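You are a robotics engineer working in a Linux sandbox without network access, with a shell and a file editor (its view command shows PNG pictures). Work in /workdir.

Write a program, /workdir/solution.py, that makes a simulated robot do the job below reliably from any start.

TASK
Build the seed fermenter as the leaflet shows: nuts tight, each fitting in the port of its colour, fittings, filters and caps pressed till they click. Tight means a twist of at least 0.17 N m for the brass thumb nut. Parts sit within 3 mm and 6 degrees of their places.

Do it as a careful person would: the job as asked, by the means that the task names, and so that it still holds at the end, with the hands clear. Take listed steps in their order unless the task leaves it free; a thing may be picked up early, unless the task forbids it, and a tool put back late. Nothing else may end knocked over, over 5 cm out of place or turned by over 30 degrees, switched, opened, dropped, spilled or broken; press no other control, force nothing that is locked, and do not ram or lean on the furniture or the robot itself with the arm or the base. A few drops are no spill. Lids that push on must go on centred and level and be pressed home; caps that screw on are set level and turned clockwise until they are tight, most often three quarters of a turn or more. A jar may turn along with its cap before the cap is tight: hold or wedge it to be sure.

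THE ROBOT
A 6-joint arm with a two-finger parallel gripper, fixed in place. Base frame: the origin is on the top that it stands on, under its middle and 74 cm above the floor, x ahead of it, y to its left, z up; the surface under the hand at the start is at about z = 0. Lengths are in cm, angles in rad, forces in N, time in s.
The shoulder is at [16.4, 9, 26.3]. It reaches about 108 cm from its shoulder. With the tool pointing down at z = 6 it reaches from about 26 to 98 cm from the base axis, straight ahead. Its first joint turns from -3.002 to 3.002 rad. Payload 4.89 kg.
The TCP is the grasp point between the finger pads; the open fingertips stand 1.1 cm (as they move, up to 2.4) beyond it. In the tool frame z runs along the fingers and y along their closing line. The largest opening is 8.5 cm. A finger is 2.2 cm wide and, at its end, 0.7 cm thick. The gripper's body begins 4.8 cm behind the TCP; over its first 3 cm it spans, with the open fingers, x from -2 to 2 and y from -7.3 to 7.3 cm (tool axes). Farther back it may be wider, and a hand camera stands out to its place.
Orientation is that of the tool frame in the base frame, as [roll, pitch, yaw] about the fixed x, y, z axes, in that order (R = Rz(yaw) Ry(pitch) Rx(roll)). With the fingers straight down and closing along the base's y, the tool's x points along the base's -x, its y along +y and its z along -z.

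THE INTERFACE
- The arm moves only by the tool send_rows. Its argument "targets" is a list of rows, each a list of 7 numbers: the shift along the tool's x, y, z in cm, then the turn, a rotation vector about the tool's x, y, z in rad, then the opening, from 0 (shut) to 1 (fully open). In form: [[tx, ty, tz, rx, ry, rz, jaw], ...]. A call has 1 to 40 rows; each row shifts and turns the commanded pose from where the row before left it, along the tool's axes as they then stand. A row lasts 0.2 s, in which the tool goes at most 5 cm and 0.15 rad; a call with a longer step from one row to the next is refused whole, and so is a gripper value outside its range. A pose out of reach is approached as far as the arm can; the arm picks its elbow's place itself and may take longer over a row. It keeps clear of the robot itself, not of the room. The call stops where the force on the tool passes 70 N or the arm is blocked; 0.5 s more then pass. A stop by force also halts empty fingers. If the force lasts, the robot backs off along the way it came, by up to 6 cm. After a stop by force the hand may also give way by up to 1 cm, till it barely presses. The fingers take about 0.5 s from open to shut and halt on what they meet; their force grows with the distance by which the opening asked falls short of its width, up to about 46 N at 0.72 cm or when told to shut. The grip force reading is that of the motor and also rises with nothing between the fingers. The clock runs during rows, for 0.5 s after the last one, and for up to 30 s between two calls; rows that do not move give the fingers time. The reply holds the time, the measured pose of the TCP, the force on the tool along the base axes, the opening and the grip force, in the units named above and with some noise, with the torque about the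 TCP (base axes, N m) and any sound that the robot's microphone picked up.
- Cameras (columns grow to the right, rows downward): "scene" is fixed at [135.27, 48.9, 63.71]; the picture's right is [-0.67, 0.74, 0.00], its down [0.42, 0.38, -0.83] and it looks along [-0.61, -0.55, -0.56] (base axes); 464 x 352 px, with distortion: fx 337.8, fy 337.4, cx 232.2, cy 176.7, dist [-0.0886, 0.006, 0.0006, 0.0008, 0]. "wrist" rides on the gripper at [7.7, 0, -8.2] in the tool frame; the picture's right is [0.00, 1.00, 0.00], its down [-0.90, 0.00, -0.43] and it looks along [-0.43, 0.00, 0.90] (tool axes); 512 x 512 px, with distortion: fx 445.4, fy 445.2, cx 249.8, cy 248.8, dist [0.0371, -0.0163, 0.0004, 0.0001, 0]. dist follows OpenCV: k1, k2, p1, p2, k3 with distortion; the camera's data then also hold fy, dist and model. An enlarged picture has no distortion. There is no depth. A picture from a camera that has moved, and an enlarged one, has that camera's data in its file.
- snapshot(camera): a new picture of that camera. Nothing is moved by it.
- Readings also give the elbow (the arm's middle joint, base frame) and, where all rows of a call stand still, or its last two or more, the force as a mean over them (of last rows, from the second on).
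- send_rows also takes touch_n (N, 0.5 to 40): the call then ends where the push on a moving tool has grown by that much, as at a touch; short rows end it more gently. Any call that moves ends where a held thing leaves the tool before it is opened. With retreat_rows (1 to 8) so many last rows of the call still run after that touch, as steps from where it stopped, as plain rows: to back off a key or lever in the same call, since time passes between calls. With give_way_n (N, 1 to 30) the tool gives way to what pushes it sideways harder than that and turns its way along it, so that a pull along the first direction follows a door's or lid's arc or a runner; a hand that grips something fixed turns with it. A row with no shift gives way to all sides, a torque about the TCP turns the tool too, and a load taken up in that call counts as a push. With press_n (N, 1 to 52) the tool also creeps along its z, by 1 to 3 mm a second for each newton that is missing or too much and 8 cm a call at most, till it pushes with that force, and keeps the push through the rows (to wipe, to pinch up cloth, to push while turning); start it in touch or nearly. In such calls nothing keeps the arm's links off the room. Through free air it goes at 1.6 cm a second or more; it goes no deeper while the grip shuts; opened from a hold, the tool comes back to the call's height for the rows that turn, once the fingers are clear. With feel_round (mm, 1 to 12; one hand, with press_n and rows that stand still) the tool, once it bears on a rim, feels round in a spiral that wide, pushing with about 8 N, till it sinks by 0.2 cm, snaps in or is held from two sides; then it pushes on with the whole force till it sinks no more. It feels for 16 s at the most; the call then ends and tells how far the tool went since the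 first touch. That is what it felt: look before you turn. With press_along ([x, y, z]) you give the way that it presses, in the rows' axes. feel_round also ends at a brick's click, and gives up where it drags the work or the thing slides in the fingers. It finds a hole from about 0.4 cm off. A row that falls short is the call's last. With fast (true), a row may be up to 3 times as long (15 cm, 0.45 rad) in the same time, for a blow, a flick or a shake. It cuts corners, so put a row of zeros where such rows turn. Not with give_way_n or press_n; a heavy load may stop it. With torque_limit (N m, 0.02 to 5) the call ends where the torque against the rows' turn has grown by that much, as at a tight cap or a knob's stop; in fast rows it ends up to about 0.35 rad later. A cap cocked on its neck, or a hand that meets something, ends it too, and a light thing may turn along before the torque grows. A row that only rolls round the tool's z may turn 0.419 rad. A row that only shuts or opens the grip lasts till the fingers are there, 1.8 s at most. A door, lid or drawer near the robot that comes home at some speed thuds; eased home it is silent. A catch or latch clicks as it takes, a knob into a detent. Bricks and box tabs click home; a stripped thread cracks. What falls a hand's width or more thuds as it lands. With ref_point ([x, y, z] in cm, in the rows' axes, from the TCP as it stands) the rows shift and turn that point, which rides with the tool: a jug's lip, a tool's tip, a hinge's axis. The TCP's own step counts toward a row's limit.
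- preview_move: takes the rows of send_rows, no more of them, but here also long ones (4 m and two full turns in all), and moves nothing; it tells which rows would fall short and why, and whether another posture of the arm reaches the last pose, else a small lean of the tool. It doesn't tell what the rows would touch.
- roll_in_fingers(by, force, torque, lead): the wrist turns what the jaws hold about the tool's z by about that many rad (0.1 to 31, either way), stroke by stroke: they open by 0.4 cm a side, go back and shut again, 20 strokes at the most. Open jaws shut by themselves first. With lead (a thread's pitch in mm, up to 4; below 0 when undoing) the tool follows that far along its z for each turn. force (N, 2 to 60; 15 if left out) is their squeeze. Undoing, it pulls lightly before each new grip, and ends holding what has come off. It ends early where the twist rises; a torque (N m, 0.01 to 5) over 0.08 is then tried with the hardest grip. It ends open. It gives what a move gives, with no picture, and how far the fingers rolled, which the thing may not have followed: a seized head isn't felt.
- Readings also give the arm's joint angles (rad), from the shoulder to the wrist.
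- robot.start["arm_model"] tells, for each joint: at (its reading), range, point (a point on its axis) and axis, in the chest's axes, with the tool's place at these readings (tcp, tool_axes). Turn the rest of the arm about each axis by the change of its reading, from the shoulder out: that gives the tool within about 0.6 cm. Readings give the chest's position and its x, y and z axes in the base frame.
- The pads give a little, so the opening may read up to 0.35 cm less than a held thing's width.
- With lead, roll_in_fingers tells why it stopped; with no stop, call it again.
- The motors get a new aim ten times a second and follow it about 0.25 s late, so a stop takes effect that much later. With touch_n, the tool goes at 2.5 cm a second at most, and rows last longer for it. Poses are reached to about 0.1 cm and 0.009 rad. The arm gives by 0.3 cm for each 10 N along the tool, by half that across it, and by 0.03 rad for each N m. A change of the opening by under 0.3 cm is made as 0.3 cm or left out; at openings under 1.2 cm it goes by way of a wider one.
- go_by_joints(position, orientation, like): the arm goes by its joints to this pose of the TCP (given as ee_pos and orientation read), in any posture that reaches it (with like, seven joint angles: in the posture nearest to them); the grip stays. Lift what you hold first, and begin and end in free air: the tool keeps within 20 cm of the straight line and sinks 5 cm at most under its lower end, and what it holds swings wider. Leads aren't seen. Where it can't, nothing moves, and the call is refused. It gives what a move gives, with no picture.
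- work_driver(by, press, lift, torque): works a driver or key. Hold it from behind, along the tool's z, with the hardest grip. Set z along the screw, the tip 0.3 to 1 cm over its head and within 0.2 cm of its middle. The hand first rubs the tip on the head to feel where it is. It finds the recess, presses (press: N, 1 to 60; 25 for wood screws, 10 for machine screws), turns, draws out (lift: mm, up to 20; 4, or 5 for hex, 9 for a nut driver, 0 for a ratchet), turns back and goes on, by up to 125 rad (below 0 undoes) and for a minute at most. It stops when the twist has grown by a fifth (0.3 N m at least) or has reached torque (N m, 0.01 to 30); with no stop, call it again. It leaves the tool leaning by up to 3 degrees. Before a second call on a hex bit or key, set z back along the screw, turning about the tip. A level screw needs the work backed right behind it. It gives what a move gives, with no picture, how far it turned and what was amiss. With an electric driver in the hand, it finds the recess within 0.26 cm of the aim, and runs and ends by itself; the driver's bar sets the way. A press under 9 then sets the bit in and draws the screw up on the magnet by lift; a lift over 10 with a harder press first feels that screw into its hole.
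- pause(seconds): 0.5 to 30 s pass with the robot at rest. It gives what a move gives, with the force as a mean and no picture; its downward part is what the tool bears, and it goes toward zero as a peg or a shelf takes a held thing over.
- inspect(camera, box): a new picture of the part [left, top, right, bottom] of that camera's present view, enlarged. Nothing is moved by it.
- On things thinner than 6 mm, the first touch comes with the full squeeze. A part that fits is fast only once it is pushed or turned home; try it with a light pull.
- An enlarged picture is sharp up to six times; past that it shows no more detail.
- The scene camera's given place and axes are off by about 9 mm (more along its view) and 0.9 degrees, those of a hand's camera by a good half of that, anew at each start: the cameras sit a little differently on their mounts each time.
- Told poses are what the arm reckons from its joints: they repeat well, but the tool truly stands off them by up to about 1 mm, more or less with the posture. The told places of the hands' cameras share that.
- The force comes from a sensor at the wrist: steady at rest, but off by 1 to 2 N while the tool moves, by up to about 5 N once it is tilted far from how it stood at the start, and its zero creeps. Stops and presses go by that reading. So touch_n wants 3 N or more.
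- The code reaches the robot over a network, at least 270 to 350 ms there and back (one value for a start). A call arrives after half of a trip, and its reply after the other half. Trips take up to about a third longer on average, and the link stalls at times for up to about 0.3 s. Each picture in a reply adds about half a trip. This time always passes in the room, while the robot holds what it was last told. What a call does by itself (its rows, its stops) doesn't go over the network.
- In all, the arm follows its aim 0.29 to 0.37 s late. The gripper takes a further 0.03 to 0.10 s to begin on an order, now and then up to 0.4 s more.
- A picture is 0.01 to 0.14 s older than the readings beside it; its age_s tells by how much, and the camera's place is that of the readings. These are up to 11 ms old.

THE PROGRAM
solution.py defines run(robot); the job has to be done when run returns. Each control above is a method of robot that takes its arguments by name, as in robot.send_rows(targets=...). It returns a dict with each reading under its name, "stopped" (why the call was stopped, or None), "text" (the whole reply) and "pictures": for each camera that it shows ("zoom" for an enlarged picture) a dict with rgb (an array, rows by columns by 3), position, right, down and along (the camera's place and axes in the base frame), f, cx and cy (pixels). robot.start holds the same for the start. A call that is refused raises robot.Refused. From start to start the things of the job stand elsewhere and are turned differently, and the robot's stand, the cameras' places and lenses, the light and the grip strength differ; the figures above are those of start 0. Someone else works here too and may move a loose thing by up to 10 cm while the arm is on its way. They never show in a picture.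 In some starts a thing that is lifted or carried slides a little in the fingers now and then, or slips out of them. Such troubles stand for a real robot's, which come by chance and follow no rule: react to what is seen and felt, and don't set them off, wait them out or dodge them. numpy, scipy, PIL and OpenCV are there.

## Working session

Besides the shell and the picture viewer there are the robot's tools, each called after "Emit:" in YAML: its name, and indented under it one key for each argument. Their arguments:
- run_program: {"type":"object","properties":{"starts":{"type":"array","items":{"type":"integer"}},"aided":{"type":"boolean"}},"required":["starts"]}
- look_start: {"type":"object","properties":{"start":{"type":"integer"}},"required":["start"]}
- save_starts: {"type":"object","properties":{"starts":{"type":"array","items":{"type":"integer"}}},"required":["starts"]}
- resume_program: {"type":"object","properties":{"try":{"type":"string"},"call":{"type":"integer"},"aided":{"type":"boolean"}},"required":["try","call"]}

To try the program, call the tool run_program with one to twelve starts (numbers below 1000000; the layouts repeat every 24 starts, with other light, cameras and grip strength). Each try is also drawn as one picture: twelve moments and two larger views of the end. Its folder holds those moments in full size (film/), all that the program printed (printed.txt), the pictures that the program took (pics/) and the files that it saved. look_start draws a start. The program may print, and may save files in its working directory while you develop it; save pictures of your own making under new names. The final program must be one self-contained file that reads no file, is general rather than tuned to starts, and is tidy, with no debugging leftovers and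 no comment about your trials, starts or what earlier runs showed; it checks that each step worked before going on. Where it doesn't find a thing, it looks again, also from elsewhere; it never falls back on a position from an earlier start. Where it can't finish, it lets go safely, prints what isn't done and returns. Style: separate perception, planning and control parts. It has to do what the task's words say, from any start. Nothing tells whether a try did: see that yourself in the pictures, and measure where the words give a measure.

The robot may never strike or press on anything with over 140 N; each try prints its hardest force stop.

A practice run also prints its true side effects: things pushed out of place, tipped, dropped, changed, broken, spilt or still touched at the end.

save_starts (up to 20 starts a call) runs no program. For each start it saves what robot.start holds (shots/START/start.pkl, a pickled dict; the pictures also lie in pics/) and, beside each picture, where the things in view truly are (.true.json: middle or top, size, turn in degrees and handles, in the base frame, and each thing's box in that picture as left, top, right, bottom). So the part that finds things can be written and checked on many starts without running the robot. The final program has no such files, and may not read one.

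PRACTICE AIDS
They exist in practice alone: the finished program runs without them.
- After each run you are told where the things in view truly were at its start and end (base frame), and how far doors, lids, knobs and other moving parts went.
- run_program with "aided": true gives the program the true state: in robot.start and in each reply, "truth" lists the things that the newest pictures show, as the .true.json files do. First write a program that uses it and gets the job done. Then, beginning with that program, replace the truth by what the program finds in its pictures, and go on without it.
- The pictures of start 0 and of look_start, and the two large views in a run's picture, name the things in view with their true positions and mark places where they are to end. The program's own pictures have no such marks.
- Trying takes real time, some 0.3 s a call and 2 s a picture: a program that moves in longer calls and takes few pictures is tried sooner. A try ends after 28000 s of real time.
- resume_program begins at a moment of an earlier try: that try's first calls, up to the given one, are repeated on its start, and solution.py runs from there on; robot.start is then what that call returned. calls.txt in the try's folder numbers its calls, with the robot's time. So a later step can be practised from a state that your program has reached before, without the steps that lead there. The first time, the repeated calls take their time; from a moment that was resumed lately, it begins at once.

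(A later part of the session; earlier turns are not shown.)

```bash
cd /workdir && wc -l src/*.py && cat src/p0_head.py src/p1_parts.py
```

```text
   109 src/devtail.py
    89 src/kin.py
    91 src/p0_head.py
   315 src/p1_parts.py
   415 src/p2_vision.py
   302 src/p3_plan.py
   115 src/p4_control.py
   329 src/p5_job.py
   344 src/p6_build.py
   203 src/vis.py
  2312 total
"""Builds the seed fermenter of the leaflet.

The program has five parts: what is known of the parts, perception (their edges are fitted to pictures
of the wrist camera), planning (reach and clearance), control (moves and touches) and the job itself.
Lengths are in cm, angles in rad, forces in N. A pose is a 4 x 4 matrix, in the base frame unless named otherwise.
"""
from dataclasses import dataclass
from functools import cached_property
from itertools import product

import cv2
import numpy as np
from scipy.optimize import linear_sum_assignment
from scipy.spatial.transform import Rotation

UP = np.array([0.0, 0.0, 1.0])
inverse, norm = np.linalg.inv, np.linalg.norm


class Trouble(Exception):
    """A step did not work out."""


class Lost(Trouble):
    """A thing is nowhere to be found."""


class Missing(Trouble):
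    """A thing is not where it was last seen."""

    def __init__(self, thing, how='is not where it was'):
        super().__init__(f'the {thing.kind.name} {how}')
        self.thing = thing


def turn(vector):
    return cv2.Rodrigues(np.array(vector, float))[0]


def turn_between(a, b):
    """Rotation vector, in the base axes, that takes pose a's axes to pose b's."""
    return Rotation.from_matrix(b[:3, :3] @ a[:3, :3].T).as_rotvec()


def frame(position=(0, 0, 0), axes=np.eye(3)):
    pose = np.eye(4)
    pose[:3, :3], pose[:3, 3] = axes, position
    return pose


def upright(position, yaw=0.0):
    return frame(position, turn(yaw * UP))


def moved(pose, shift=(0, 0, 0), spin=(0, 0, 0), pivot=None):
    """The pose turned about the pivot (its own origin if none is given), then shifted."""
    pivot = pose[:3, 3] if pivot is None else pivot
    axes = turn(spin)
    return frame(pivot + axes @ (pose[:3, 3] - pivot) + shift, axes @ pose[:3, :3])


def apply(pose, points):
    return np.asarray(points, float) @ pose[:3, :3].T + pose[:3, 3]


def unit(vector):
    return np.asarray(vector, float) / max(norm(vector), 1e-9)


def polar(radius, angle):
    return radius * np.cos(angle), radius * np.sin(angle)


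def wrap(angle, period=2 * np.pi):
    return (angle + period / 2) % period - period / 2


def yaw_of(pose):
    return np.arctan2(pose[1, 0] - pose[0, 1], pose[0, 0] + pose[1, 1])


def levelled(pose):
    """Only the pose's place and turn on the bench."""
    return upright(pose[:3, 3] * (1, 1, 0), yaw_of(pose))


def lean_of(pose):
    """Rotation vector that stands the pose's z axis upright."""
    return unit(np.cross(pose[:3, 2], UP)) * np.arccos(np.clip(pose[2, 2], -1, 1))


# ------------------------------------------------------------------------------------------------
# The parts
# ------------------------------------------------------------------------------------------------

class Shape:
    """Upright round bodies (x, y, outline of (radius, height)), drawn circles (x, y, z, radius) and straight edges.

    Screens are further bodies that hide what lies behind them but have no edges of their own.
    """

    def __init__(self, bodies, circles=(), lines=(), screens=()):
        self.bodies = [(x, y, np.array(outline, float)) for x, y, outline in bodies]
        self.drawn = len(circles)
        self.circles = list(circles) + [(x, y, z, r) for x, y, outline in self.bodies for r, z in outline]
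        self.lines = [(np.array(a, float), np.array(b, float)) for a, b in lines]
        self.cones = np.array([(x, y, *a, *b) for x, y, outline in list(bodies) + list(screens)
                               for a, b in zip(outline, outline[1:]) if b[1] - a[1] > 0.03]).reshape(-1, 6)

    def outline_edges(self, eye):
        """The straight sides of the bodies, as an eye at this place sees them."""
        for x, y, outline in self.bodies:
            far, toward = np.hypot(eye[0] - x, eye[1] - y), np.arctan2(eye[1] - y, eye[0] - x)
            for (r0, z0), (r1, z1) in zip(outline, outline[1:]):
                if z1 - z0 > 0.2:
                    cosine = (r0 + (r1 - r0) / (z1 - z0) * (eye[2] - z0)) / max(far, 1e-6)
                    for angle in toward + np.arccos(cosine) * np.array([1, -1]) if abs(cosine) < 0.98 else ():
                        yield np.r_[polar(r0, angle), z0] + [x, y, 0], np.r_[polar(r1, angle), z1] + [x, y, 0]

    def edges(self, eye, gap):
        """Points about gap apart, and their tangents, on the edges that an eye at this place can see."""
        points, tangents, lifts = [], [], []
        for index, (x, y, z, r) in enumerate(self.circles):
            a = np.linspace(0, 2 * np.pi, int(np.clip(2 * np.pi * r / gap, 14, 100)), endpoint=False)
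            points.append(np.c_[x + r * np.cos(a), y + r * np.sin(a), z + 0 * a])
            tangents.append(np.c_[-np.sin(a), np.cos(a), 0 * a])
            lifts.append(np.full(len(a), 0.12 * np.sign(eye[2] - z) * (index < self.drawn)))
        for a, b in self.lines + list(self.outline_edges(eye)):
            count = int(np.clip(norm(b - a) / gap, 1, 40))
            points.append(a + np.outer((np.arange(count) + 0.5) / count, b - a))
            tangents.append(np.tile(unit(b - a), (count, 1)))
            lifts.append(np.zeros(count))
        points, tangents = np.vstack(points), np.vstack(tangents)
        seen = ~self.hides(points + np.outer(np.concatenate(lifts), UP), eye, -0.012)
        return points[seen], tangents[seen]

    def hides(self, points, eye, margin):
        """Which of the points lie behind the shape, grown by the margin, for an eye at this place."""
        x, y, r0, z0, r1, z1 = self.cones.T[:, :, None]
        rx, ry, rz = (eye - points).T
        rz = np.where(abs(rz) < 1e-6, 1e-6, rz)
        dx, dy, z = points[:, 0] - x, points[:, 1] - y, points[:, 2]
        a, b = (z0 - margin - z) / rz, (z1 + margin - z) / rz
        first, last = np.maximum(np.minimum(a, b), 0), np.minimum(np.maximum(a, b), 1)
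        nearest = np.clip(-(dx * rx + dy * ry) / np.maximum(rx * rx + ry * ry, 1e-9), first, last)
        inside = np.zeros(dx.shape, bool)
        for t in (nearest, first, last):
            radius = r0 + (r1 - r0) * np.clip((z + t * rz - z0) / (z1 - z0), 0, 1) + margin
            inside |= np.hypot(dx + t * rx, dy + t * ry) < radius
        return (inside & (first < last)).any(0)


def lathe(outline, circles=(), lines=()):
    """A shape that is round about its z axis; circles are given as (radius, height)."""
    return Shape([(0, 0, outline)], [(0, 0, z, r) for r, z in circles], lines)


def blades(count, *edges):
    return [(turn(angle * UP) @ a, turn(angle * UP) @ b)
            for angle in np.arange(count) * 2 * np.pi / count for a, b in edges]


@dataclass(frozen=True, eq=False)
class Kind:
    """What is known of a part. Heights are in its own frame: from its foot, or from a fitting's shoulder."""
    name: str
    shape: Shape
    colour: str
    patch: tuple             # inner radius, outer radius and height of a face of that colour
    signs: tuple             # circles (radius, height) by which it is spotted from above
    bulk: tuple              # rings (x, y, inner radius, outer radius, bottom, top) that it fills
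    width: float = 0.0       # between the fingers
    grip: float = 0.0        # height down to which the fingertips may reach
    wall: float = 0.0        # distance of the grasp from its axis
    rest: float = 0.0        # height of its frame above the bench before it is fitted
    period: float = 0.0      # turn after which it looks the same; 0 if it is round
    most_lean: int = 180     # in degrees; 90 if it is the same upside down
    waist: tuple = (0, 0)    # heights between which it has that width
    whole: Shape = None      # its shape out of the rack, where more of it shows

    @cached_property
    def bottom(self):
        return min(ring[4] for ring in self.bulk)

    @cached_property
    def top(self):
        return max(ring[5] for ring in self.bulk)

    @cached_property
    def radius(self):
        return max(np.hypot(ring[0], ring[1]) + ring[3] for ring in self.bulk)

    @cached_property
    def is_plain(self):
        """Whether it is nowhere wider than at its waist."""
        return self.radius < self.width / 2 + 0.1

    @cached_property
    def heart(self):
        """The middle of its coloured body."""
        return UP * (np.mean(self.waist) if self.is_plain else self.top / 2)

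    @cached_property
    def size(self):
        """Half the length of that body."""
        return max(self.radius, np.ptp(self.waist) / 2)

    @cached_property
    def reach(self):
        """How far it reaches from there."""
        return max(np.hypot(np.hypot(x, y) + r, z - self.heart[2]) for x, y, _, r, *ends in self.bulk for z in ends)

    @cached_property
    def skin(self):
        """Points all over it, as balls of no size."""
        return np.array([(x + outer * np.cos(angle), y + outer * np.sin(angle), z, 0)
                         for x, y, _, outer, bottom, top in self.bulk
                         for z in np.linspace(bottom, top, int((top - bottom) / 1.5) + 2)
                         for angle in np.linspace(0, 2 * np.pi, int(4 * outer) + 10, endpoint=False)])


def stack(*steps):
    """Bulk of solid cylinders (radius, bottom, top) on the axis."""
    return tuple((0, 0, 0, *step) for step in steps)


STUDS = [polar(6.6, angle) for angle in np.radians([90, 205, 335])]
PORTS = [polar(3.5, angle) for angle in np.radians(np.arange(0, 360, 60))]
COLLAR, SPINDLE_TOP, RIM, POST_TOP, STUD_TOP = 3.9, 11.5, 12.1, 12.7, 15.0
NUT_SEAT, THREAD_PITCH = 14.0, 0.1
PLATE_THICKNESS, BOSS_TOP = 1.2, 3.4
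RACK_TOP, RACK_PITCH = 9.15, 4.4

SPINDLE = lathe([(0.3, COLLAR), (0.3, SPINDLE_TOP - 0.11), (0.19, SPINDLE_TOP)])
STUD_OUTLINE = [(0.3, POST_TOP), (0.3, STUD_TOP - 0.1), (0.2, STUD_TOP)]

VESSEL = Kind(
    'vessel',
    Shape([(0, 0, [(8.0, 0.1), (8.0, 2.43), (7.72, 2.75)]), SPINDLE.bodies[0]]
          + [(x, y, [(0.5, 2.75), (0.5, POST_TOP)] + STUD_OUTLINE) for x, y in STUDS],
          [(0, 0, RIM, 5.08), (0, 0, 3.37, 4.81), (0, 0, COLLAR, 0.77)]),
    'white', (5.8, 7.6, 2.75), ((8.0, 2.4), (4.81, 3.4)),
    stack((8.0, 0, 3.4), (0.3, 0, SPINDLE_TOP)) + ((0, 0, 4.8, 5.1, 0, RIM),)
    + tuple((x, y, 0, r, 0, top) for x, y in STUDS for r, top in ((0.5, POST_TOP), (0.3, STUD_TOP))),
    period=2 * np.pi)

TURBINE = Kind(
    'turbine',
    lathe([(0.75, 0.03), (0.75, 1.14), (1.49, 1.14), (1.49, 1.26), (0.75, 1.26), (0.75, 2.37)], [(0.333, 2.3)],
          blades(6, *[((0.95, y, 1.64), (2.1, y, 1.64)) for y in (-0.075, 0.075)])),
    'steel', (0.8, 1.4, 1.26), ((0.75, 2.4), (0.35, 2.3), (1.49, 1.26)), stack((0.75, 0, 2.4), (2.1, 0.7, 1.66)),
    width=1.5, grip=1.8, most_lean=90, waist=(1.7, 2.4), period=np.pi / 3)

SLEEVE = Kind(
    'sleeve', lathe([(0.75, 0.05), (0.75, 1.98)], [(0.333, 1.9)]),
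    'white', (0.45, 0.7, 2.0), ((0.75, 2.0), (0.35, 1.9)), stack((0.75, 0, 2.0)),
    width=1.5, grip=1.1, most_lean=90, waist=(0, 2.0))

IMPELLER = Kind(
    'impeller',
    lathe([(0.75, 0.05), (0.75, 2.38)], [(0.333, 2.3)],
          blades(3, ((0.8, 0.62, 1.64), (2.2, 0.62, 1.64)), ((0.8, -0.61, 0.77), (2.2, -0.61, 0.77)),
                 ((2.2, -0.61, 0.77), (2.2, 0.62, 1.64)))),
    'teal', (0.4, 0.75, 2.4), ((0.75, 2.4), (0.35, 2.3)), stack((0.75, 0, 2.4), (2.3, 0.7, 1.7)),
    width=1.5, grip=1.82, most_lean=90, waist=(1.7, 2.4), period=2 * np.pi / 3)

SPINDLE_CAP = Kind(
    'spindle cap', lathe([(0.75, 0.05), (0.75, 1.3), (0.63, 1.41)], [(0.35, 0.05)]),
    'purple', (0, 0.65, 1.4), ((0.75, 1.3),), stack((0.75, 0, 1.4)), width=1.5, grip=0.3, waist=(0, 1.3))

SEAL = Kind(
    'seal ring',
    Shape([], [(0, 0, 0.68, 5.35), (0, 0, 1.1, 5.35), (0, 0, 1.1, 4.3), (0, 0, 0.0, 4.3)],
          screens=[(*polar(4.825, angle), [(0.5, 0.7), (0.5, 1.05)]) for angle in np.radians(np.arange(0, 360, 8))]),
    'red', (4.4, 5.2, 1.15), ((5.35, 1.0), (4.3, 1.1)), ((0, 0, 4.3, 5.35, 0, 1.2),),
    width=1.05, grip=0.25, waist=(0.2, 1.1), wall=4.825)

PLATE = Kind(
    'head plate',
    Shape([(0, 0, [(1.1, PLATE_THICKNESS), (1.1, BOSS_TOP - 0.03)])],
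          [(x, y, PLATE_THICKNESS, r) for x, y in PORTS for r in (1.197, 0.77)]
          + [(x, y, PLATE_THICKNESS - 0.08, 0.367) for x, y in STUDS],
          screens=[(0, 0, [(5.8, 0), (5.8, 1.0)])]
          + [(k * x, k * y, [(r, 0), (r, 1.0)]) for x, y in STUDS for k, r in ((0.6, 3.1), (0.85, 1.95), (1, 1.25))]),
    'beige', (1.2, 5.6, PLATE_THICKNESS), ((5.75, PLATE_THICKNESS), (1.1, BOSS_TOP)),
    stack((5.8, 0, PLATE_THICKNESS), (1.1, 0, BOSS_TOP))
    + tuple((k * x, k * y, 0, r, 0, PLATE_THICKNESS) for x, y in STUDS for k, r in ((0.7, 2.7), (1, 1.25))),
    width=2.2, grip=1.6, waist=(PLATE_THICKNESS, BOSS_TOP), period=2 * np.pi)

NUT = Kind(
    'thumb nut', lathe([(0.68, 0.03), (0.68, 0.6), (1.19, 0.68), (1.195, 1.55)], [(0.356, 1.63), (0.356, 0.08)]),
    'brass', (0.45, 1.1, 1.65), ((1.2, 1.55), (0.36, 1.63)), stack((0.7, 0, 0.6), (1.2, 0.6, 1.7)),
    width=2.4, grip=0.5, waist=(0.6, 1.6))


def fitting(name, colour, shaft, head, stem=None):
    """A fitting with a coloured head of this height on a shaft, and a stem (radius, height) on top."""
    outline = [(0.847, 0.03), (0.847, head - 0.1)]
    bulk = ((0.6, shaft[0][1] if shaft else -1.2, 0), (0.85, 0, head))
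    if stem:
        outline += [(stem[0], head), (stem[0], head + stem[1] - 0.08)]
        bulk += ((stem[0], head, head + stem[1]),)
    return Kind(name, lathe(outline), colour, (0.55, 0.8, head), ((0.85, head - 0.1),), stack(*bulk), width=1.7,
                grip=max(head - 1.9, 0.6), rest=RACK_TOP, waist=(0, head),
                whole=lathe(shaft + [(0.6, -1.2), (0.6, 0)] + outline))


BUNG = fitting('blanking bung', 'black', [], 2.4)
ACIDITY_PROBE = fitting('acidity probe', 'red', [(0.3, -8.1), (0.57, -7.2), (0.57, -1.25)], 3.0, (0.5, 0.93))
OXYGEN_PROBE = fitting('oxygen probe', 'blue', [(0.57, -8.1), (0.57, -1.25)], 3.0, (0.5, 0.93))
SENSOR = fitting('temperature sensor', 'yellow', [(0.25, -7.9), (0.25, -1.25)], 2.6, (0.5, 0.93))
SPARGER = fitting('air sparger', 'green', [(0.45, -8.3), (0.45, -6.9), (0.3, -6.8), (0.3, -1.25)], 4.0, (0.3, 1.03))
SAMPLE_PIPE = fitting('sample pipe', 'orange', [(0.3, -8.3), (0.3, -1.25)], 3.0, (0.3, 1.03))
PORT_FITTINGS = (BUNG, ACIDITY_PROBE, OXYGEN_PROBE, SENSOR, SPARGER, SAMPLE_PIPE)

FINNED = ([(0.8, 0.03)]
          + [(r, 0.5 + 0.5 * fin + dz) for fin in range(8) for r, dz in ((0.8, 0), (1.09, 0), (1.09, 0.16), (0.8, 0.16))]
          + [(0.8, 4.5), (0.3, 4.6), (0.3, 5.5)])
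CONDENSER = Kind(
    'condenser', lathe(FINNED), 'steel', (0.35, 1.0, 4.4), ((1.09, 4.15), (0.8, 4.5), (0.3, 5.5)),
    stack((0.5, -1.2, 0), (1.1, 0, 4.6), (0.3, 4.6, 5.6)), width=2.2, grip=2.0, rest=RACK_TOP, waist=(0.5, 4.2),
    whole=lathe([(0.5, -1.2), (0.5, 0)] + FINNED))


def air_filter(name, colour, neck, radius, face):
    shape = lathe([(neck, 0.03), (neck, 1.18), (radius, 1.18), (radius, 1.9), (0.28, 2.06), (0.28, 2.9)],
                  [(face, 2.06), (0.42, 2.06), (0.33, 0.05)])
    return Kind(name, shape, colour, (face, radius, 2.0), ((radius, 1.9),),
                stack((neck, 0, 1.1), (radius, 1.0, 2.1), (0.3, 2.1, 3.0)), width=2 * radius, grip=0.8,
                waist=(1.15, 1.95))


INLET_FILTER = air_filter('inlet filter', 'green', 0.655, 1.3, 1.0)
EXHAUST_FILTER = air_filter('exhaust filter', 'white', 0.7, 1.7, 1.375)
SAMPLE_CAP = Kind(
    'sample cap', lathe([(0.7, 0.05), (0.7, 1.47), (0.55, 1.61)], [(0.35, 0.05)]),
    'orange', (0, 0.6, 1.6), ((0.7, 1.45),), stack((0.7, 0, 1.6)), width=1.4, grip=0.4, waist=(0, 1.5))

RACK = Kind(
    'rack', Shape([], screens=[(x, 0, [(1.4, RACK_TOP - 1), (1.4, RACK_TOP - 0.05)]) for x in np.arange(-14, 15, 2.0)]),
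    'black', (0, 0, 0), (),
    tuple((x, 0, 0, r, 0, top) for x in np.arange(-14, 15, 2.0) for r, top in ((2.4, RACK_TOP), (4.0, 1.0))))

ALL_PARTS = (VESSEL, PLATE, SEAL, IMPELLER, SPINDLE_CAP, *PORT_FITTINGS[1:], CONDENSER, BUNG,
             INLET_FILTER, SAMPLE_CAP, NUT, NUT, NUT, EXHAUST_FILTER, SLEEVE, TURBINE)


@dataclass(eq=False)
class Thing:
    """One part in the room. Its pose is None while its place is not known."""
    kind: Kind
    pose: np.ndarray = None
    mounted: bool = False
    slot: np.ndarray = None  # where it hung in the rack

    @property
    def middle(self):
        return apply(self.pose, (0, 0, (max(self.kind.bottom, 0) + self.kind.top) / 2))

    @property
    def highest(self):
        return apply(self.pose, self.kind.skin[:, :3])[:, 2].max()

    @property
    def lowest(self):
        return apply(self.pose, self.kind.skin[:, :3])[:, 2].min()

    @property
    def leans(self):
        return self.pose[2, 2] < np.cos(0.1)

    @property
    def shape(self):
        return self.kind.whole if self.kind.whole and self.leans else self.kind.shape

    def gaps(self, balls):
        """The gap between the thing and each of these balls (x, y, z, radius); for far ones, a lower bound."""
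        kind = self.kind
        local = (balls[:, :3] - self.pose[:3, 3]) @ self.pose[:3, :3]
        gaps = norm(local, axis=1) - np.hypot(kind.radius, max(kind.top, -kind.bottom))
        near = gaps - balls[:, 3] < 4
        if near.any():
            x, y, inner, outer, bottom, top = np.array(kind.bulk).T[:, :, None]
            px, py, pz = local[near].T
            far = np.hypot(px - x, py - y)
            across, along = np.maximum(inner - far, far - outer), np.maximum(bottom - pz, pz - top)
            gaps[near] = (np.hypot(np.maximum(across, 0), np.maximum(along, 0))
                          + np.minimum(np.maximum(across, along), 0)).min(0)
        return gaps - balls[:, 3]


@dataclass
class Seat:
    """Where a part belongs: a pose in its holder's frame, and how far above that the two first meet."""
    holder: Thing
    local: np.ndarray
    entry: float

    @property
    def pose(self):
        return self.holder.pose @ self.local

    def height(self, pose):
        return (inverse(self.pose) @ pose)[2, 3]
```

```bash
cd /workdir && cat src/p2_vision.py
```

```text
# ------------------------------------------------------------------------------------------------
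# Perception
# ------------------------------------------------------------------------------------------------

GOOD_FIT, SURE_FIT = 0.35, 0.6
CAMERA_PITCH = np.radians(25.5)
MOUNT = frame((7.69, 0, -8.16), turn((0, -CAMERA_PITCH, 0)) @ turn(np.pi / 2 * UP))
HUES = {'red': (3, 9, 0.45), 'orange': (21, 8, 0.45), 'beige': (34, 14, 0.15), 'brass': (42, 12, 0.3),
        'yellow': (47, 10, 0.5), 'green': (132, 25, 0.3), 'teal': (184, 20, 0.25), 'blue': (221, 16, 0.5),
        'purple': (268, 25, 0.25)}


def fingertip(opening):
    """How far the fingertips stand beyond the TCP at this opening."""
    return np.sqrt(5.75 ** 2 - (opening / 2 - 0.57) ** 2) - 3.3


def ramp(value, low, high):
    return np.clip((value - low) / (high - low), 0, 1)


def tint(rgb, colour):
    """For each pixel, given as a multiple of the bench's colour, how much it looks like this colour, from 0 to 1."""
    hue, saturation, value = cv2.split(cv2.cvtColor(rgb.astype(np.float32), cv2.COLOR_RGB2HSV))
    if colour == 'white':
        return ramp(saturation, 0.25, 0.15) * ramp(value, 0.95, 1.2)
    if colour == 'steel':
        return ramp(saturation, 0.3, 0.18) * ramp(value, 0.3, 0.5)
    if colour == 'black':
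        return ramp(value, 0.75, 0.45) * ramp(saturation * value, 0.14, 0.07)
    centre, spread, least = HUES[colour]
    return np.exp(-(wrap(hue - centre, 360) / spread) ** 4) * ramp(saturation, least - 0.08, least + 0.08)


def likeness(rgb, bench, colour):
    """The tint in a light that shows the bench as given. An overexposed channel may be brighter than it reads."""
    return np.maximum(tint(rgb / bench, colour), tint(np.where(rgb > 250, (330, 285, 285), rgb) / bench, colour))


def sample(image, at):
    at = at.astype(np.float32)
    return cv2.remap(image, at[..., 0], at[..., 1], cv2.INTER_LINEAR, borderMode=cv2.BORDER_CONSTANT)


def edge_tensor(rgb, blur):
    """Edge power and its two parts by direction (cos 2a, sin 2a), and the power that mere grain reaches."""
    image = cv2.GaussianBlur(22 * np.sqrt(rgb.astype(np.float32) + 8), (0, 0), blur)
    gx, gy = cv2.Sobel(image, -1, 1, 0, scale=0.125), cv2.Sobel(image, -1, 0, 1, scale=0.125)
    xx, yy, xy = (gx * gx).mean(2), (gy * gy).mean(2), (gx * gy).mean(2)
    grain = max(9 * float(np.percentile((xx + yy)[::3, ::3], 40)), (1.2 / blur) ** 2)
    return np.dstack([xx + yy, xx - yy, 2 * xy]), grain


class View:
    """An undistorted picture of the wrist camera, with the tool's pose and opening when it was taken."""

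    def __init__(self, picture, opening):
        self.rgb, self.opening = picture['rgb'], opening
        self.focal, self.centre = picture['f'], np.array([picture['cx'], picture['cy']])
        self.size = np.array(self.rgb.shape[1::-1])
        axes = Rotation.from_matrix(np.array([picture['right'], picture['down'], picture['along']]).T)
        self.tool = frame(picture['position'], axes.as_matrix()) @ inverse(MOUNT)
        self.tensors = {}

    def pixels(self, in_camera):
        return in_camera[..., :2] / np.maximum(in_camera[..., 2:], 0.1) * self.focal + self.centre

    def tensor(self, blur):
        if blur not in self.tensors:
            self.tensors[blur] = edge_tensor(self.rgb, blur)
        return self.tensors[blur]

    def behind_fingers(self, in_tool, eye):
        """Which points, in the tool frame, the fingers hide from an eye at this place."""
        ray = in_tool - eye
        ray = np.where(abs(ray) < 1e-6, 1e-6, ray)
        half, tip = self.opening / 2, fingertip(self.opening)
        hidden = np.zeros(in_tool.shape[:-1], bool)
        for side in (1, -1):
            for x, outer, end in ((1.18, 1.2, tip + 0.08), (2.0, 3.2, tip - 3.4)):
                a = (np.array([-x, side * (half - 0.03), -8]) - eye) / ray
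                b = (np.array([x, side * (half + outer), end]) - eye) / ray
                hidden |= np.minimum(a, b).max(-1) < np.minimum(np.maximum(a, b).min(-1), 1)
        return hidden


class Sight:
    """A shape's edges in one view.

    place(x) gives the shape's pose in the camera's frame for the unknowns x; veil tells which points, in
    that frame, something else hides.
    """

    def __init__(self, view, shape, place, veil):
        self.view, self.shape, self.place, self.veil = view, shape, place, veil
        self.at = self.normal = self.double = self.scale = self.stretch = self.slope = None

    def linearise(self, x):
        """Projects the edges, and notes how they move with the unknowns. False if too few are in view."""
        pose, view = self.place(x), self.view
        eye = inverse(pose)[:3, 3]
        points, tangents = self.shape.edges(eye, 7 * norm(eye) / view.focal)
        seen = apply(pose, points)
        at = view.pixels(seen)
        keep = (at > 3).all(1) & (at < view.size - 4).all(1) & (seen[:, 2] > 1) & ~self.veil(seen)
        points, self.at, self.scale = points[keep], at[keep], view.focal / seen[keep, 2]
        along = view.pixels(apply(pose, points + 0.01 * tangents[keep])) - self.at
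        self.normal = along[:, ::-1] * [1, -1] / np.maximum(norm(along, axis=1), 1e-9)[:, None]
        self.stretch = norm(along, axis=1) / (0.01 * self.scale)
        self.double = np.c_[self.normal[:, 0] ** 2 - self.normal[:, 1] ** 2, 2 * self.normal.prod(1)]
        self.slope = np.stack([(view.pixels(apply(self.place(x + step), points)) - self.at) / 1e-4
                               for step in 1e-4 * np.eye(len(x))], 2)
        return len(points) >= 10

    def pace(self):
        """How far each edge point moves across its edge, in cm, for a unit of each unknown."""
        return np.einsum('ni,nik->nk', self.normal, self.slope) / self.scale[:, None]

    def agreement(self, steps, width):
        """For each trial step of the unknowns, how well edges of the right direction lie within this width."""
        tensor, grain = self.view.tensor(1.2)
        field = tensor[..., 1:] / (tensor[..., :1] + grain)
        field = cv2.GaussianBlur(field, (0, 0), max(width * np.median(self.scale), 0.5))
        few = slice(None, None, len(self.at) * len(steps) // 500000 + 1)
        return np.concatenate([
            (sample(field, self.at[few] + np.einsum('nik,mk->mni', self.slope[few], part)) * self.double[few])
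            .sum(2).mean(1) for part in np.array_split(steps, len(steps) // 2000 + 1)])

    def offsets(self, width):
        """From each edge point to the picture's best edge within about this width: its distance and its worth."""
        reach = max(2.5 * width * np.median(self.scale), 3)
        tensor, grain = self.view.tensor(1.2 if reach < 16 else 2.4)
        steps = np.linspace(-reach, reach, int(np.clip(3 * reach, 15, 61)))
        across = sample(tensor, self.at[:, None] + steps[None, :, None] * self.normal[:, None])
        strength = np.sqrt(np.maximum((across[..., 1:] * self.double[:, None]).sum(2), 0))
        left, mid, right = strength[:, :-2], strength[:, 1:-1], strength[:, 2:]
        worth = np.where((mid >= left) & (mid > right), mid ** 2 / (across[:, 1:-1, 0] + grain), 0)
        best = np.argmax(worth * np.sqrt(mid) * np.exp(-0.5 * (2.5 * steps[1:-1] / reach) ** 2), 1)
        pick = np.arange(len(best)), best
        curve = np.minimum(left[pick] - 2 * mid[pick] + right[pick], -1e-6)
        pixels = steps[1:-1][best] + np.clip(0.5 * (left[pick] - right[pick]) / curve, -0.5, 0.5) * (steps[1] - steps[0])
        return pixels / self.scale, ramp(worth[pick], 0.25, 0.75)


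def search(sight, x, spans):
    """The best of ever finer grids of the unknowns round x; spans gives the half range of each."""
    x, spans = np.array(x, float), np.array(spans, float)
    count = 12 if np.count_nonzero(spans) < 4 else 6
    for _ in range(4):
        if not sight.linearise(x):
            break
        pace = np.maximum(np.sqrt((sight.pace() ** 2).mean(0)), 1e-6)
        width = max((spans * pace).max() / count, 0.02)
        axes = [np.linspace(-span, span, 2 * int(np.ceil(span * p / width)) + 1) for span, p in zip(spans, pace)]
        steps = np.stack(np.meshgrid(*axes), -1).reshape(-1, len(x))
        x += steps[np.argmax(sight.agreement(steps, 0.7 * width))]
        if width < 0.035:
            break
        spans = np.minimum(spans, 2.5 * width / pace)
    return x


def refine(sights, x, spread, widths=(0.06, 0.04, 0.025, 0.015)):
    """Robust least squares on the edges' offsets, with the unknowns expected within spread of zero.

    Returns the unknowns and the share of the edges that the pictures confirm.
    """
    x, prior, quality = np.array(x, float), np.diag(1 / np.square(spread)), 0.0
    for width in widths:
        usable = [sight for sight in sights if sight.linearise(x)]
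        if not usable:
            return x, 0.0
        pace = np.vstack([sight.pace() for sight in usable])
        gap, worth = np.hstack([sight.offsets(width) for sight in usable])
        limit = np.maximum(width, 1 / np.concatenate([sight.scale for sight in usable]))
        step = np.zeros(len(x))
        for _ in range(4):
            weight = worth / (1 + ((gap - pace @ step) / limit) ** 2) ** 2 / (3 * limit) ** 2
            step = np.linalg.solve(pace.T @ (pace * weight[:, None]) + prior, pace.T @ (weight * gap) - prior @ x)
        x += step
        quality = float(np.mean(worth * (abs(gap - pace @ step) < 1.3 * limit)))
    return x, quality


class Eye:
    """The wrist camera: takes views and fits the parts' shapes to them."""

    CELL = 0.1

    def __init__(self, lens, arm):
        self.arm = arm
        self.focal, self.centre, self.size = lens['f'], np.array([lens['cx'], lens['cy']]), len(lens['rgb'])
        self.mount = MOUNT.copy()
        self.bench = 0.0
        self.bench_colour = np.full(3, 150.0)

    def camera(self, view):
        return view.tool @ self.mount

    def look(self, point=None, radius=None):
        """A view of this radius round the point, or of all that the camera sees."""
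        box = [0, 0, self.size, self.size]
        if point is not None:
            x, y, depth = apply(inverse(self.arm.pose @ self.mount), point)
            depth = max(depth, 1.0)
            half = self.focal * radius / depth * (1 + (x * x + y * y) / depth ** 2)
            half = np.clip(half, self.size / 12, self.size / 2 - 1)
            centre = np.clip(self.centre + self.focal * np.array([x, y]) / depth, half, self.size - 1 - half)
            box = [int(v) for v in (*(centre - half), *(centre + half))]
        view = View(self.arm.call('inspect', camera='wrist', box=box)['pictures']['zoom'], self.arm.opening)
        self.arm.correct(view.tool)
        return view

    def sees(self, view, point, radius):
        """Whether all within this radius of the point is in the view, clear of the fingers."""
        points = apply(inverse(self.camera(view)), point + radius * np.array([(1, 0, 0), (-1, 0, 0), (0, 1, 0), (0, -1, 0)]))
        at = view.pixels(points)
        return (at > 0).all() and (at < view.size).all() and not self.veil(view, ())(points).any()

    def note_bench(self, view):
        """Learns in what colour the light shows the bench, which fills most of this view."""
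        pixels = view.rgb[::4, ::4].reshape(-1, 3).astype(float)
        grey = pixels[(np.ptp(pixels, axis=1) < 0.25 * pixels.max(1)) & (pixels.max(1) > 50)]
        self.bench_colour = np.median(grey if len(grey) > 100 else pixels, 0)

    def veil(self, view, others):
        """A test for points in the camera's frame: do the fingers or these other things hide them?"""
        frames = [(thing.kind, inverse(thing.pose) @ self.camera(view)) for thing in others if thing.pose is not None]

        def hidden(points):
            result = view.behind_fingers(apply(self.mount, points), self.mount[:3, 3])
            for kind, into in frames:
                result |= kind.shape.hides(apply(into, points), into[:3, 3], 0.03)
            return result
        return hidden

    def fit(self, shape, pose, views, spread, spans=None, others=(), axes=np.eye(3), pivot=None, widths=(0.06, 0.04, 0.025, 0.015)):
        """Fits the shape, starting from this pose. Returns its pose and the share of its edges that was found.

        spread tells how far it may be off, spans how far to search: three shifts and three turns along these axes.
        """
        free = np.flatnonzero(spread)

        def posed(x):
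            change = np.zeros(6)
            change[free] = x
            return moved(pose, axes @ change[:3], axes @ change[3:], pivot)

        def sight(view):
            into = inverse(self.camera(view))
            return Sight(view, shape, lambda x: into @ posed(x), self.veil(view, others))

        sights = [sight(view) for view in views]
        x = np.zeros(len(free)) if spans is None else search(sights[0], np.zeros(len(free)), np.array(spans)[free])
        x, quality = refine(sights, x, np.array(spread)[free], widths)
        return posed(x), quality

    def stood_up(self, pose, view, height):
        """The pose upright, moved along the line of sight to this height."""
        eye = self.camera(view)[:3, 3]
        return upright(eye + (pose[:3, 3] - eye) * (height - eye[2]) / (pose[2, 3] - eye[2]), yaw_of(pose))

    def orient(self, kind, pose, view, others):
        """The pose, turned about its axis as the view best shows it."""
        into = inverse(self.camera(view))
        sight = Sight(view, kind.shape, lambda x: into @ pose @ upright((0, 0, 0), x[0]), self.veil(view, others))
        steps = np.linspace(-0.09, 0.09, 13)[:, None]
        scores = [(score, yaw + step[0]) for yaw in np.arange(0, kind.period, 0.18) if sight.linearise(np.array([yaw]))
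                  for score, step in zip(sight.agreement(steps, 0.08), steps)]
        return pose @ upright((0, 0, 0), max(scores, default=(0, 0))[1])

    def sight_axes(self, view, point):
        """Axes whose z runs along the view's line of sight through the point."""
        return turn(-lean_of(frame(axes=np.outer(unit(point - self.camera(view)[:3, 3]), UP))))

    def evidence(self, shape, pose, views, others):
        """How much more of the shape's edges these views bear out than chance would."""
        total = 0.0
        for view in views:
            sight = Sight(view, shape, lambda x, view=view: inverse(self.camera(view)) @ pose, self.veil(view, others))
            if sight.linearise(np.zeros(1)):
                gap, worth = sight.offsets(0.03)
                total += (worth * (abs(gap) < np.maximum(0.035, 1.3 / sight.scale)) - GOOD_FIT) @ sight.stretch
        return total

    def attitudes(self, kind, point, view, others):
        """Poses at any lean that fit the view with the part's heart near the point; the best come first."""
        shape, axes, span = kind.whole or kind.shape, self.sight_axes(view, point), min(0.3 + 0.5 * kind.size, 2)
        leans = np.arange(0, 46, 15) if kind.radius > 3 else np.arange(0, kind.most_lean + 1, 30)
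        spins = np.arange(0, np.pi / 3 if kind is PLATE else kind.period or 0.1, 0.36)
        starts = [frame(point, turn((*polar(lean, toward), 0))) @ upright((0, 0, 0), spin) @ frame(-kind.heart)
                  for lean, spin in product(np.radians(leans), spins)
                  for toward in np.linspace(0, 2 * np.pi, int(16 * np.sin(lean)) + 1, endpoint=False)]
        poses = [self.fit(shape, start, [view], (2, 2, 0.5, 0.15, 0.15, 0.3), (span, span, 0, 0, 0, 0.2), others,
                          axes, point, (0.1, 0.06, 0.04))[0] for start in starts]
        return sorted(poses, key=lambda pose: -self.evidence(shape, pose, [view], others))

    def strays(self, view, kind, others):
        """Lines of sight, likeliest first, to things of the kind's colour that stand out from what is around them."""
        camera = self.camera(view)
        size = kind.radius * view.focal * -camera[2, 2] / (camera[2, 3] - self.bench)
        around = cv2.medianBlur(view.rgb, min(int(3 * size) + 10, 127) * 2 + 1) + 20.0
        weight = ramp((abs(view.rgb + 20.0 - around) / around).max(2), 0.06, 0.25).astype(np.float32)
        weight *= likeness(view.rgb, self.bench_colour, kind.colour)
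        for other in others:
            known = np.zeros(weight.shape, np.uint8)
            corners = view.pixels(apply(inverse(camera) @ other.pose, other.kind.skin[:, :3]))
            cv2.fillConvexPoly(known, cv2.convexHull(np.clip(corners, -3000, 3000).astype(np.int32)), 1)
            weight *= 1 - cv2.dilate(known, np.ones((5, 5))) * (0.6 if other.kind.radius > 3 else 0.95)
        score = cv2.GaussianBlur(weight, (0, 0), 0.75 * size)
        peaks = np.argwhere((score >= cv2.dilate(score, np.ones((2 * int(size) + 1,) * 2))) & (score > 0.06))
        return [camera[:3, :3] @ unit(np.r_[(peak[::-1] - view.centre) / view.focal, 1])
                for peak in sorted(peaks, key=lambda peak: -score[tuple(peak)])]

    def calibrate(self, sightings):
        """Finds how the camera truly sits on the hand, from (thing, views) seen from several sides."""
        def posed(index, x):
            change = x[6 + 4 * index:]
            return moved(sightings[index][0].pose, change[:3], change[3] * UP)

        def mounted(x):
            return self.mount @ frame(x[:3], turn(x[3:6]))

        def sight(index, view):
            return Sight(view, sightings[index][0].kind.shape,
                         lambda x: inverse(view.tool @ mounted(x)) @ posed(index, x), self.veil(view, ()))

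        spread = np.array([0.5] * 3 + [0.015] * 3 + [1, 1, 0.5, 0.1] * len(sightings))
        rows, gaps = [], []
        for index, (thing, views) in enumerate(sightings):
            for view in views:
                pose, quality = self.fit(thing.kind.shape, thing.pose, [view], (2, 2, 1, 0.02, 0.02, 0.1),
                                         (1.5, 1.5, 0, 0, 0, 0.05))
                found, model = inverse(self.camera(view)) @ pose, sight(index, view)
                if quality > 0.3:
                    marks = np.array([(x, y, z) for x, y, z, _ in thing.kind.shape.circles])

                    def spots(x, model=model, marks=marks, view=view):
                        return view.pixels(apply(model.place(x), marks)).ravel() / view.focal * 1000
                    start = spots(0 * spread)
                    rows.append(np.array([(spots(step) - start) / 1e-4 for step in 1e-4 * np.eye(len(spread))]).T)
                    gaps.append(view.pixels(apply(found, marks)).ravel() / view.focal * 1000 - start)
        if len(rows) < 4:
            raise Trouble('too few good views to calibrate the camera')
        pace = np.vstack(rows)
        x = np.linalg.solve(pace.T @ pace + np.diag(1 / spread ** 2), pace.T @ np.concatenate(gaps))
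        x, quality = refine([sight(index, view) for index, (_, views) in enumerate(sightings) for view in views],
                            x, spread, (0.08, 0.05, 0.03, 0.02, 0.015))
        poses = [posed(index, x) for index in range(len(sightings))]
        self.mount = mounted(x)
        return poses, quality

    def colour_share(self, view, pose, patch, colour, others=()):
        """How much of a ring-shaped patch (inner radius, outer radius, height) at this pose has the colour."""
        inner, outer, height = patch
        radii, angles = np.meshgrid(np.linspace(inner, outer, 7)[1:-1], np.linspace(0, 6.2, 32))
        points = apply(inverse(self.camera(view)) @ pose, np.c_[(*polar(radii.ravel(), angles.ravel()),
                                                                 np.full(radii.size, height))])
        at = view.pixels(points)
        seen = (at > 0).all(1) & (at < view.size - 1).all(1) & ~self.veil(view, others)(points)
        if seen.sum() < 10:
            return 0.0
        pixels = sample(view.rgb, at[None, seen])
        glare = (pixels.max(2) > 245) & (colour != 'white')
        return float(np.average(likeness(pixels, self.bench_colour, colour), weights=np.where(glare, 0.05, 1)))

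    def plan_view(self, view, grid, height):
        """The picture as if seen from straight above, true to scale at this height, and where it is valid."""
        points = apply(inverse(self.camera(view)), np.dstack([grid, np.full(grid.shape[:2], height)]))
        at = view.pixels(points)
        valid = (at > 1).all(2) & (at < view.size - 2).all(2) & (points[..., 2] > 1)
        return sample(view.rgb, at), cv2.erode(valid.astype(np.float32), np.ones((5, 5)))

    def footprint(self, view):
        """A grid of the places (x, y) on the bench that the view covers."""
        camera = self.camera(view)
        corners = np.array([(0, 0), (1, 0), (0, 1), (1, 1)]) * view.size
        rays = np.c_[(corners - view.centre) / view.focal, np.ones(4)] @ camera[:3, :3].T
        ends = camera[:2, 3] + rays[:, :2] * ((camera[2, 3] - self.bench) / np.maximum(-rays[:, 2], 0.75))[:, None]
        low, high = np.minimum(ends.min(0), camera[:2, 3]), np.maximum(ends.max(0), camera[:2, 3])
        return np.dstack(np.meshgrid(np.arange(low[0], high[0], self.CELL), np.arange(low[1], high[1], self.CELL)))

    def spot(self, view, kind, foot, count=12):
        """The likeliest places in the view for a part of this kind that stands upright at this height."""
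        grid = self.footprint(view)

        def disc(radius):
            steps = np.arange(-int(radius / self.CELL) - 3, int(radius / self.CELL) + 4) * self.CELL
            x, y = np.meshgrid(steps, steps)
            return np.hypot(x, y), np.arctan2(y, x)

        def spread_over(image, kernel):
            return cv2.filter2D(image, cv2.CV_32F, kernel.astype(np.float32), borderType=cv2.BORDER_CONSTANT)

        edges = 0
        for radius, height in kind.signs:
            rgb, valid = self.plan_view(view, grid, foot + height)
            tensor, _ = edge_tensor(rgb, 0.7)
            field = tensor[..., 1:] / (tensor[..., :1] + 16) * valid[..., None]
            far, angle = disc(radius)
            ring = np.exp(-0.5 * ((far - radius) / (0.06 + 0.015 * radius)) ** 2)
            ring /= ring.sum() * len(kind.signs)
            edges += spread_over(field[..., 0], ring * np.cos(2 * angle))
            edges += spread_over(field[..., 1], ring * np.sin(2 * angle))
        inner, outer, height = kind.patch
        rgb, valid = self.plan_view(view, grid, foot + height)
        far, _ = disc(outer)
        face = (far >= inner) & (far <= outer)
        colour = spread_over(likeness(rgb, self.bench_colour, kind.colour) * valid, face / face.sum())
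        score = (np.maximum(edges, 0) + 0.1) * colour
        peaks = np.argwhere((score >= cv2.dilate(score, np.ones((15, 15)))) & (score > 0.22))
        peaks = sorted(peaks, key=lambda peak: -score[tuple(peak)])[:count]
        return [np.r_[grid[row, column], foot] for row, column in peaks]
```

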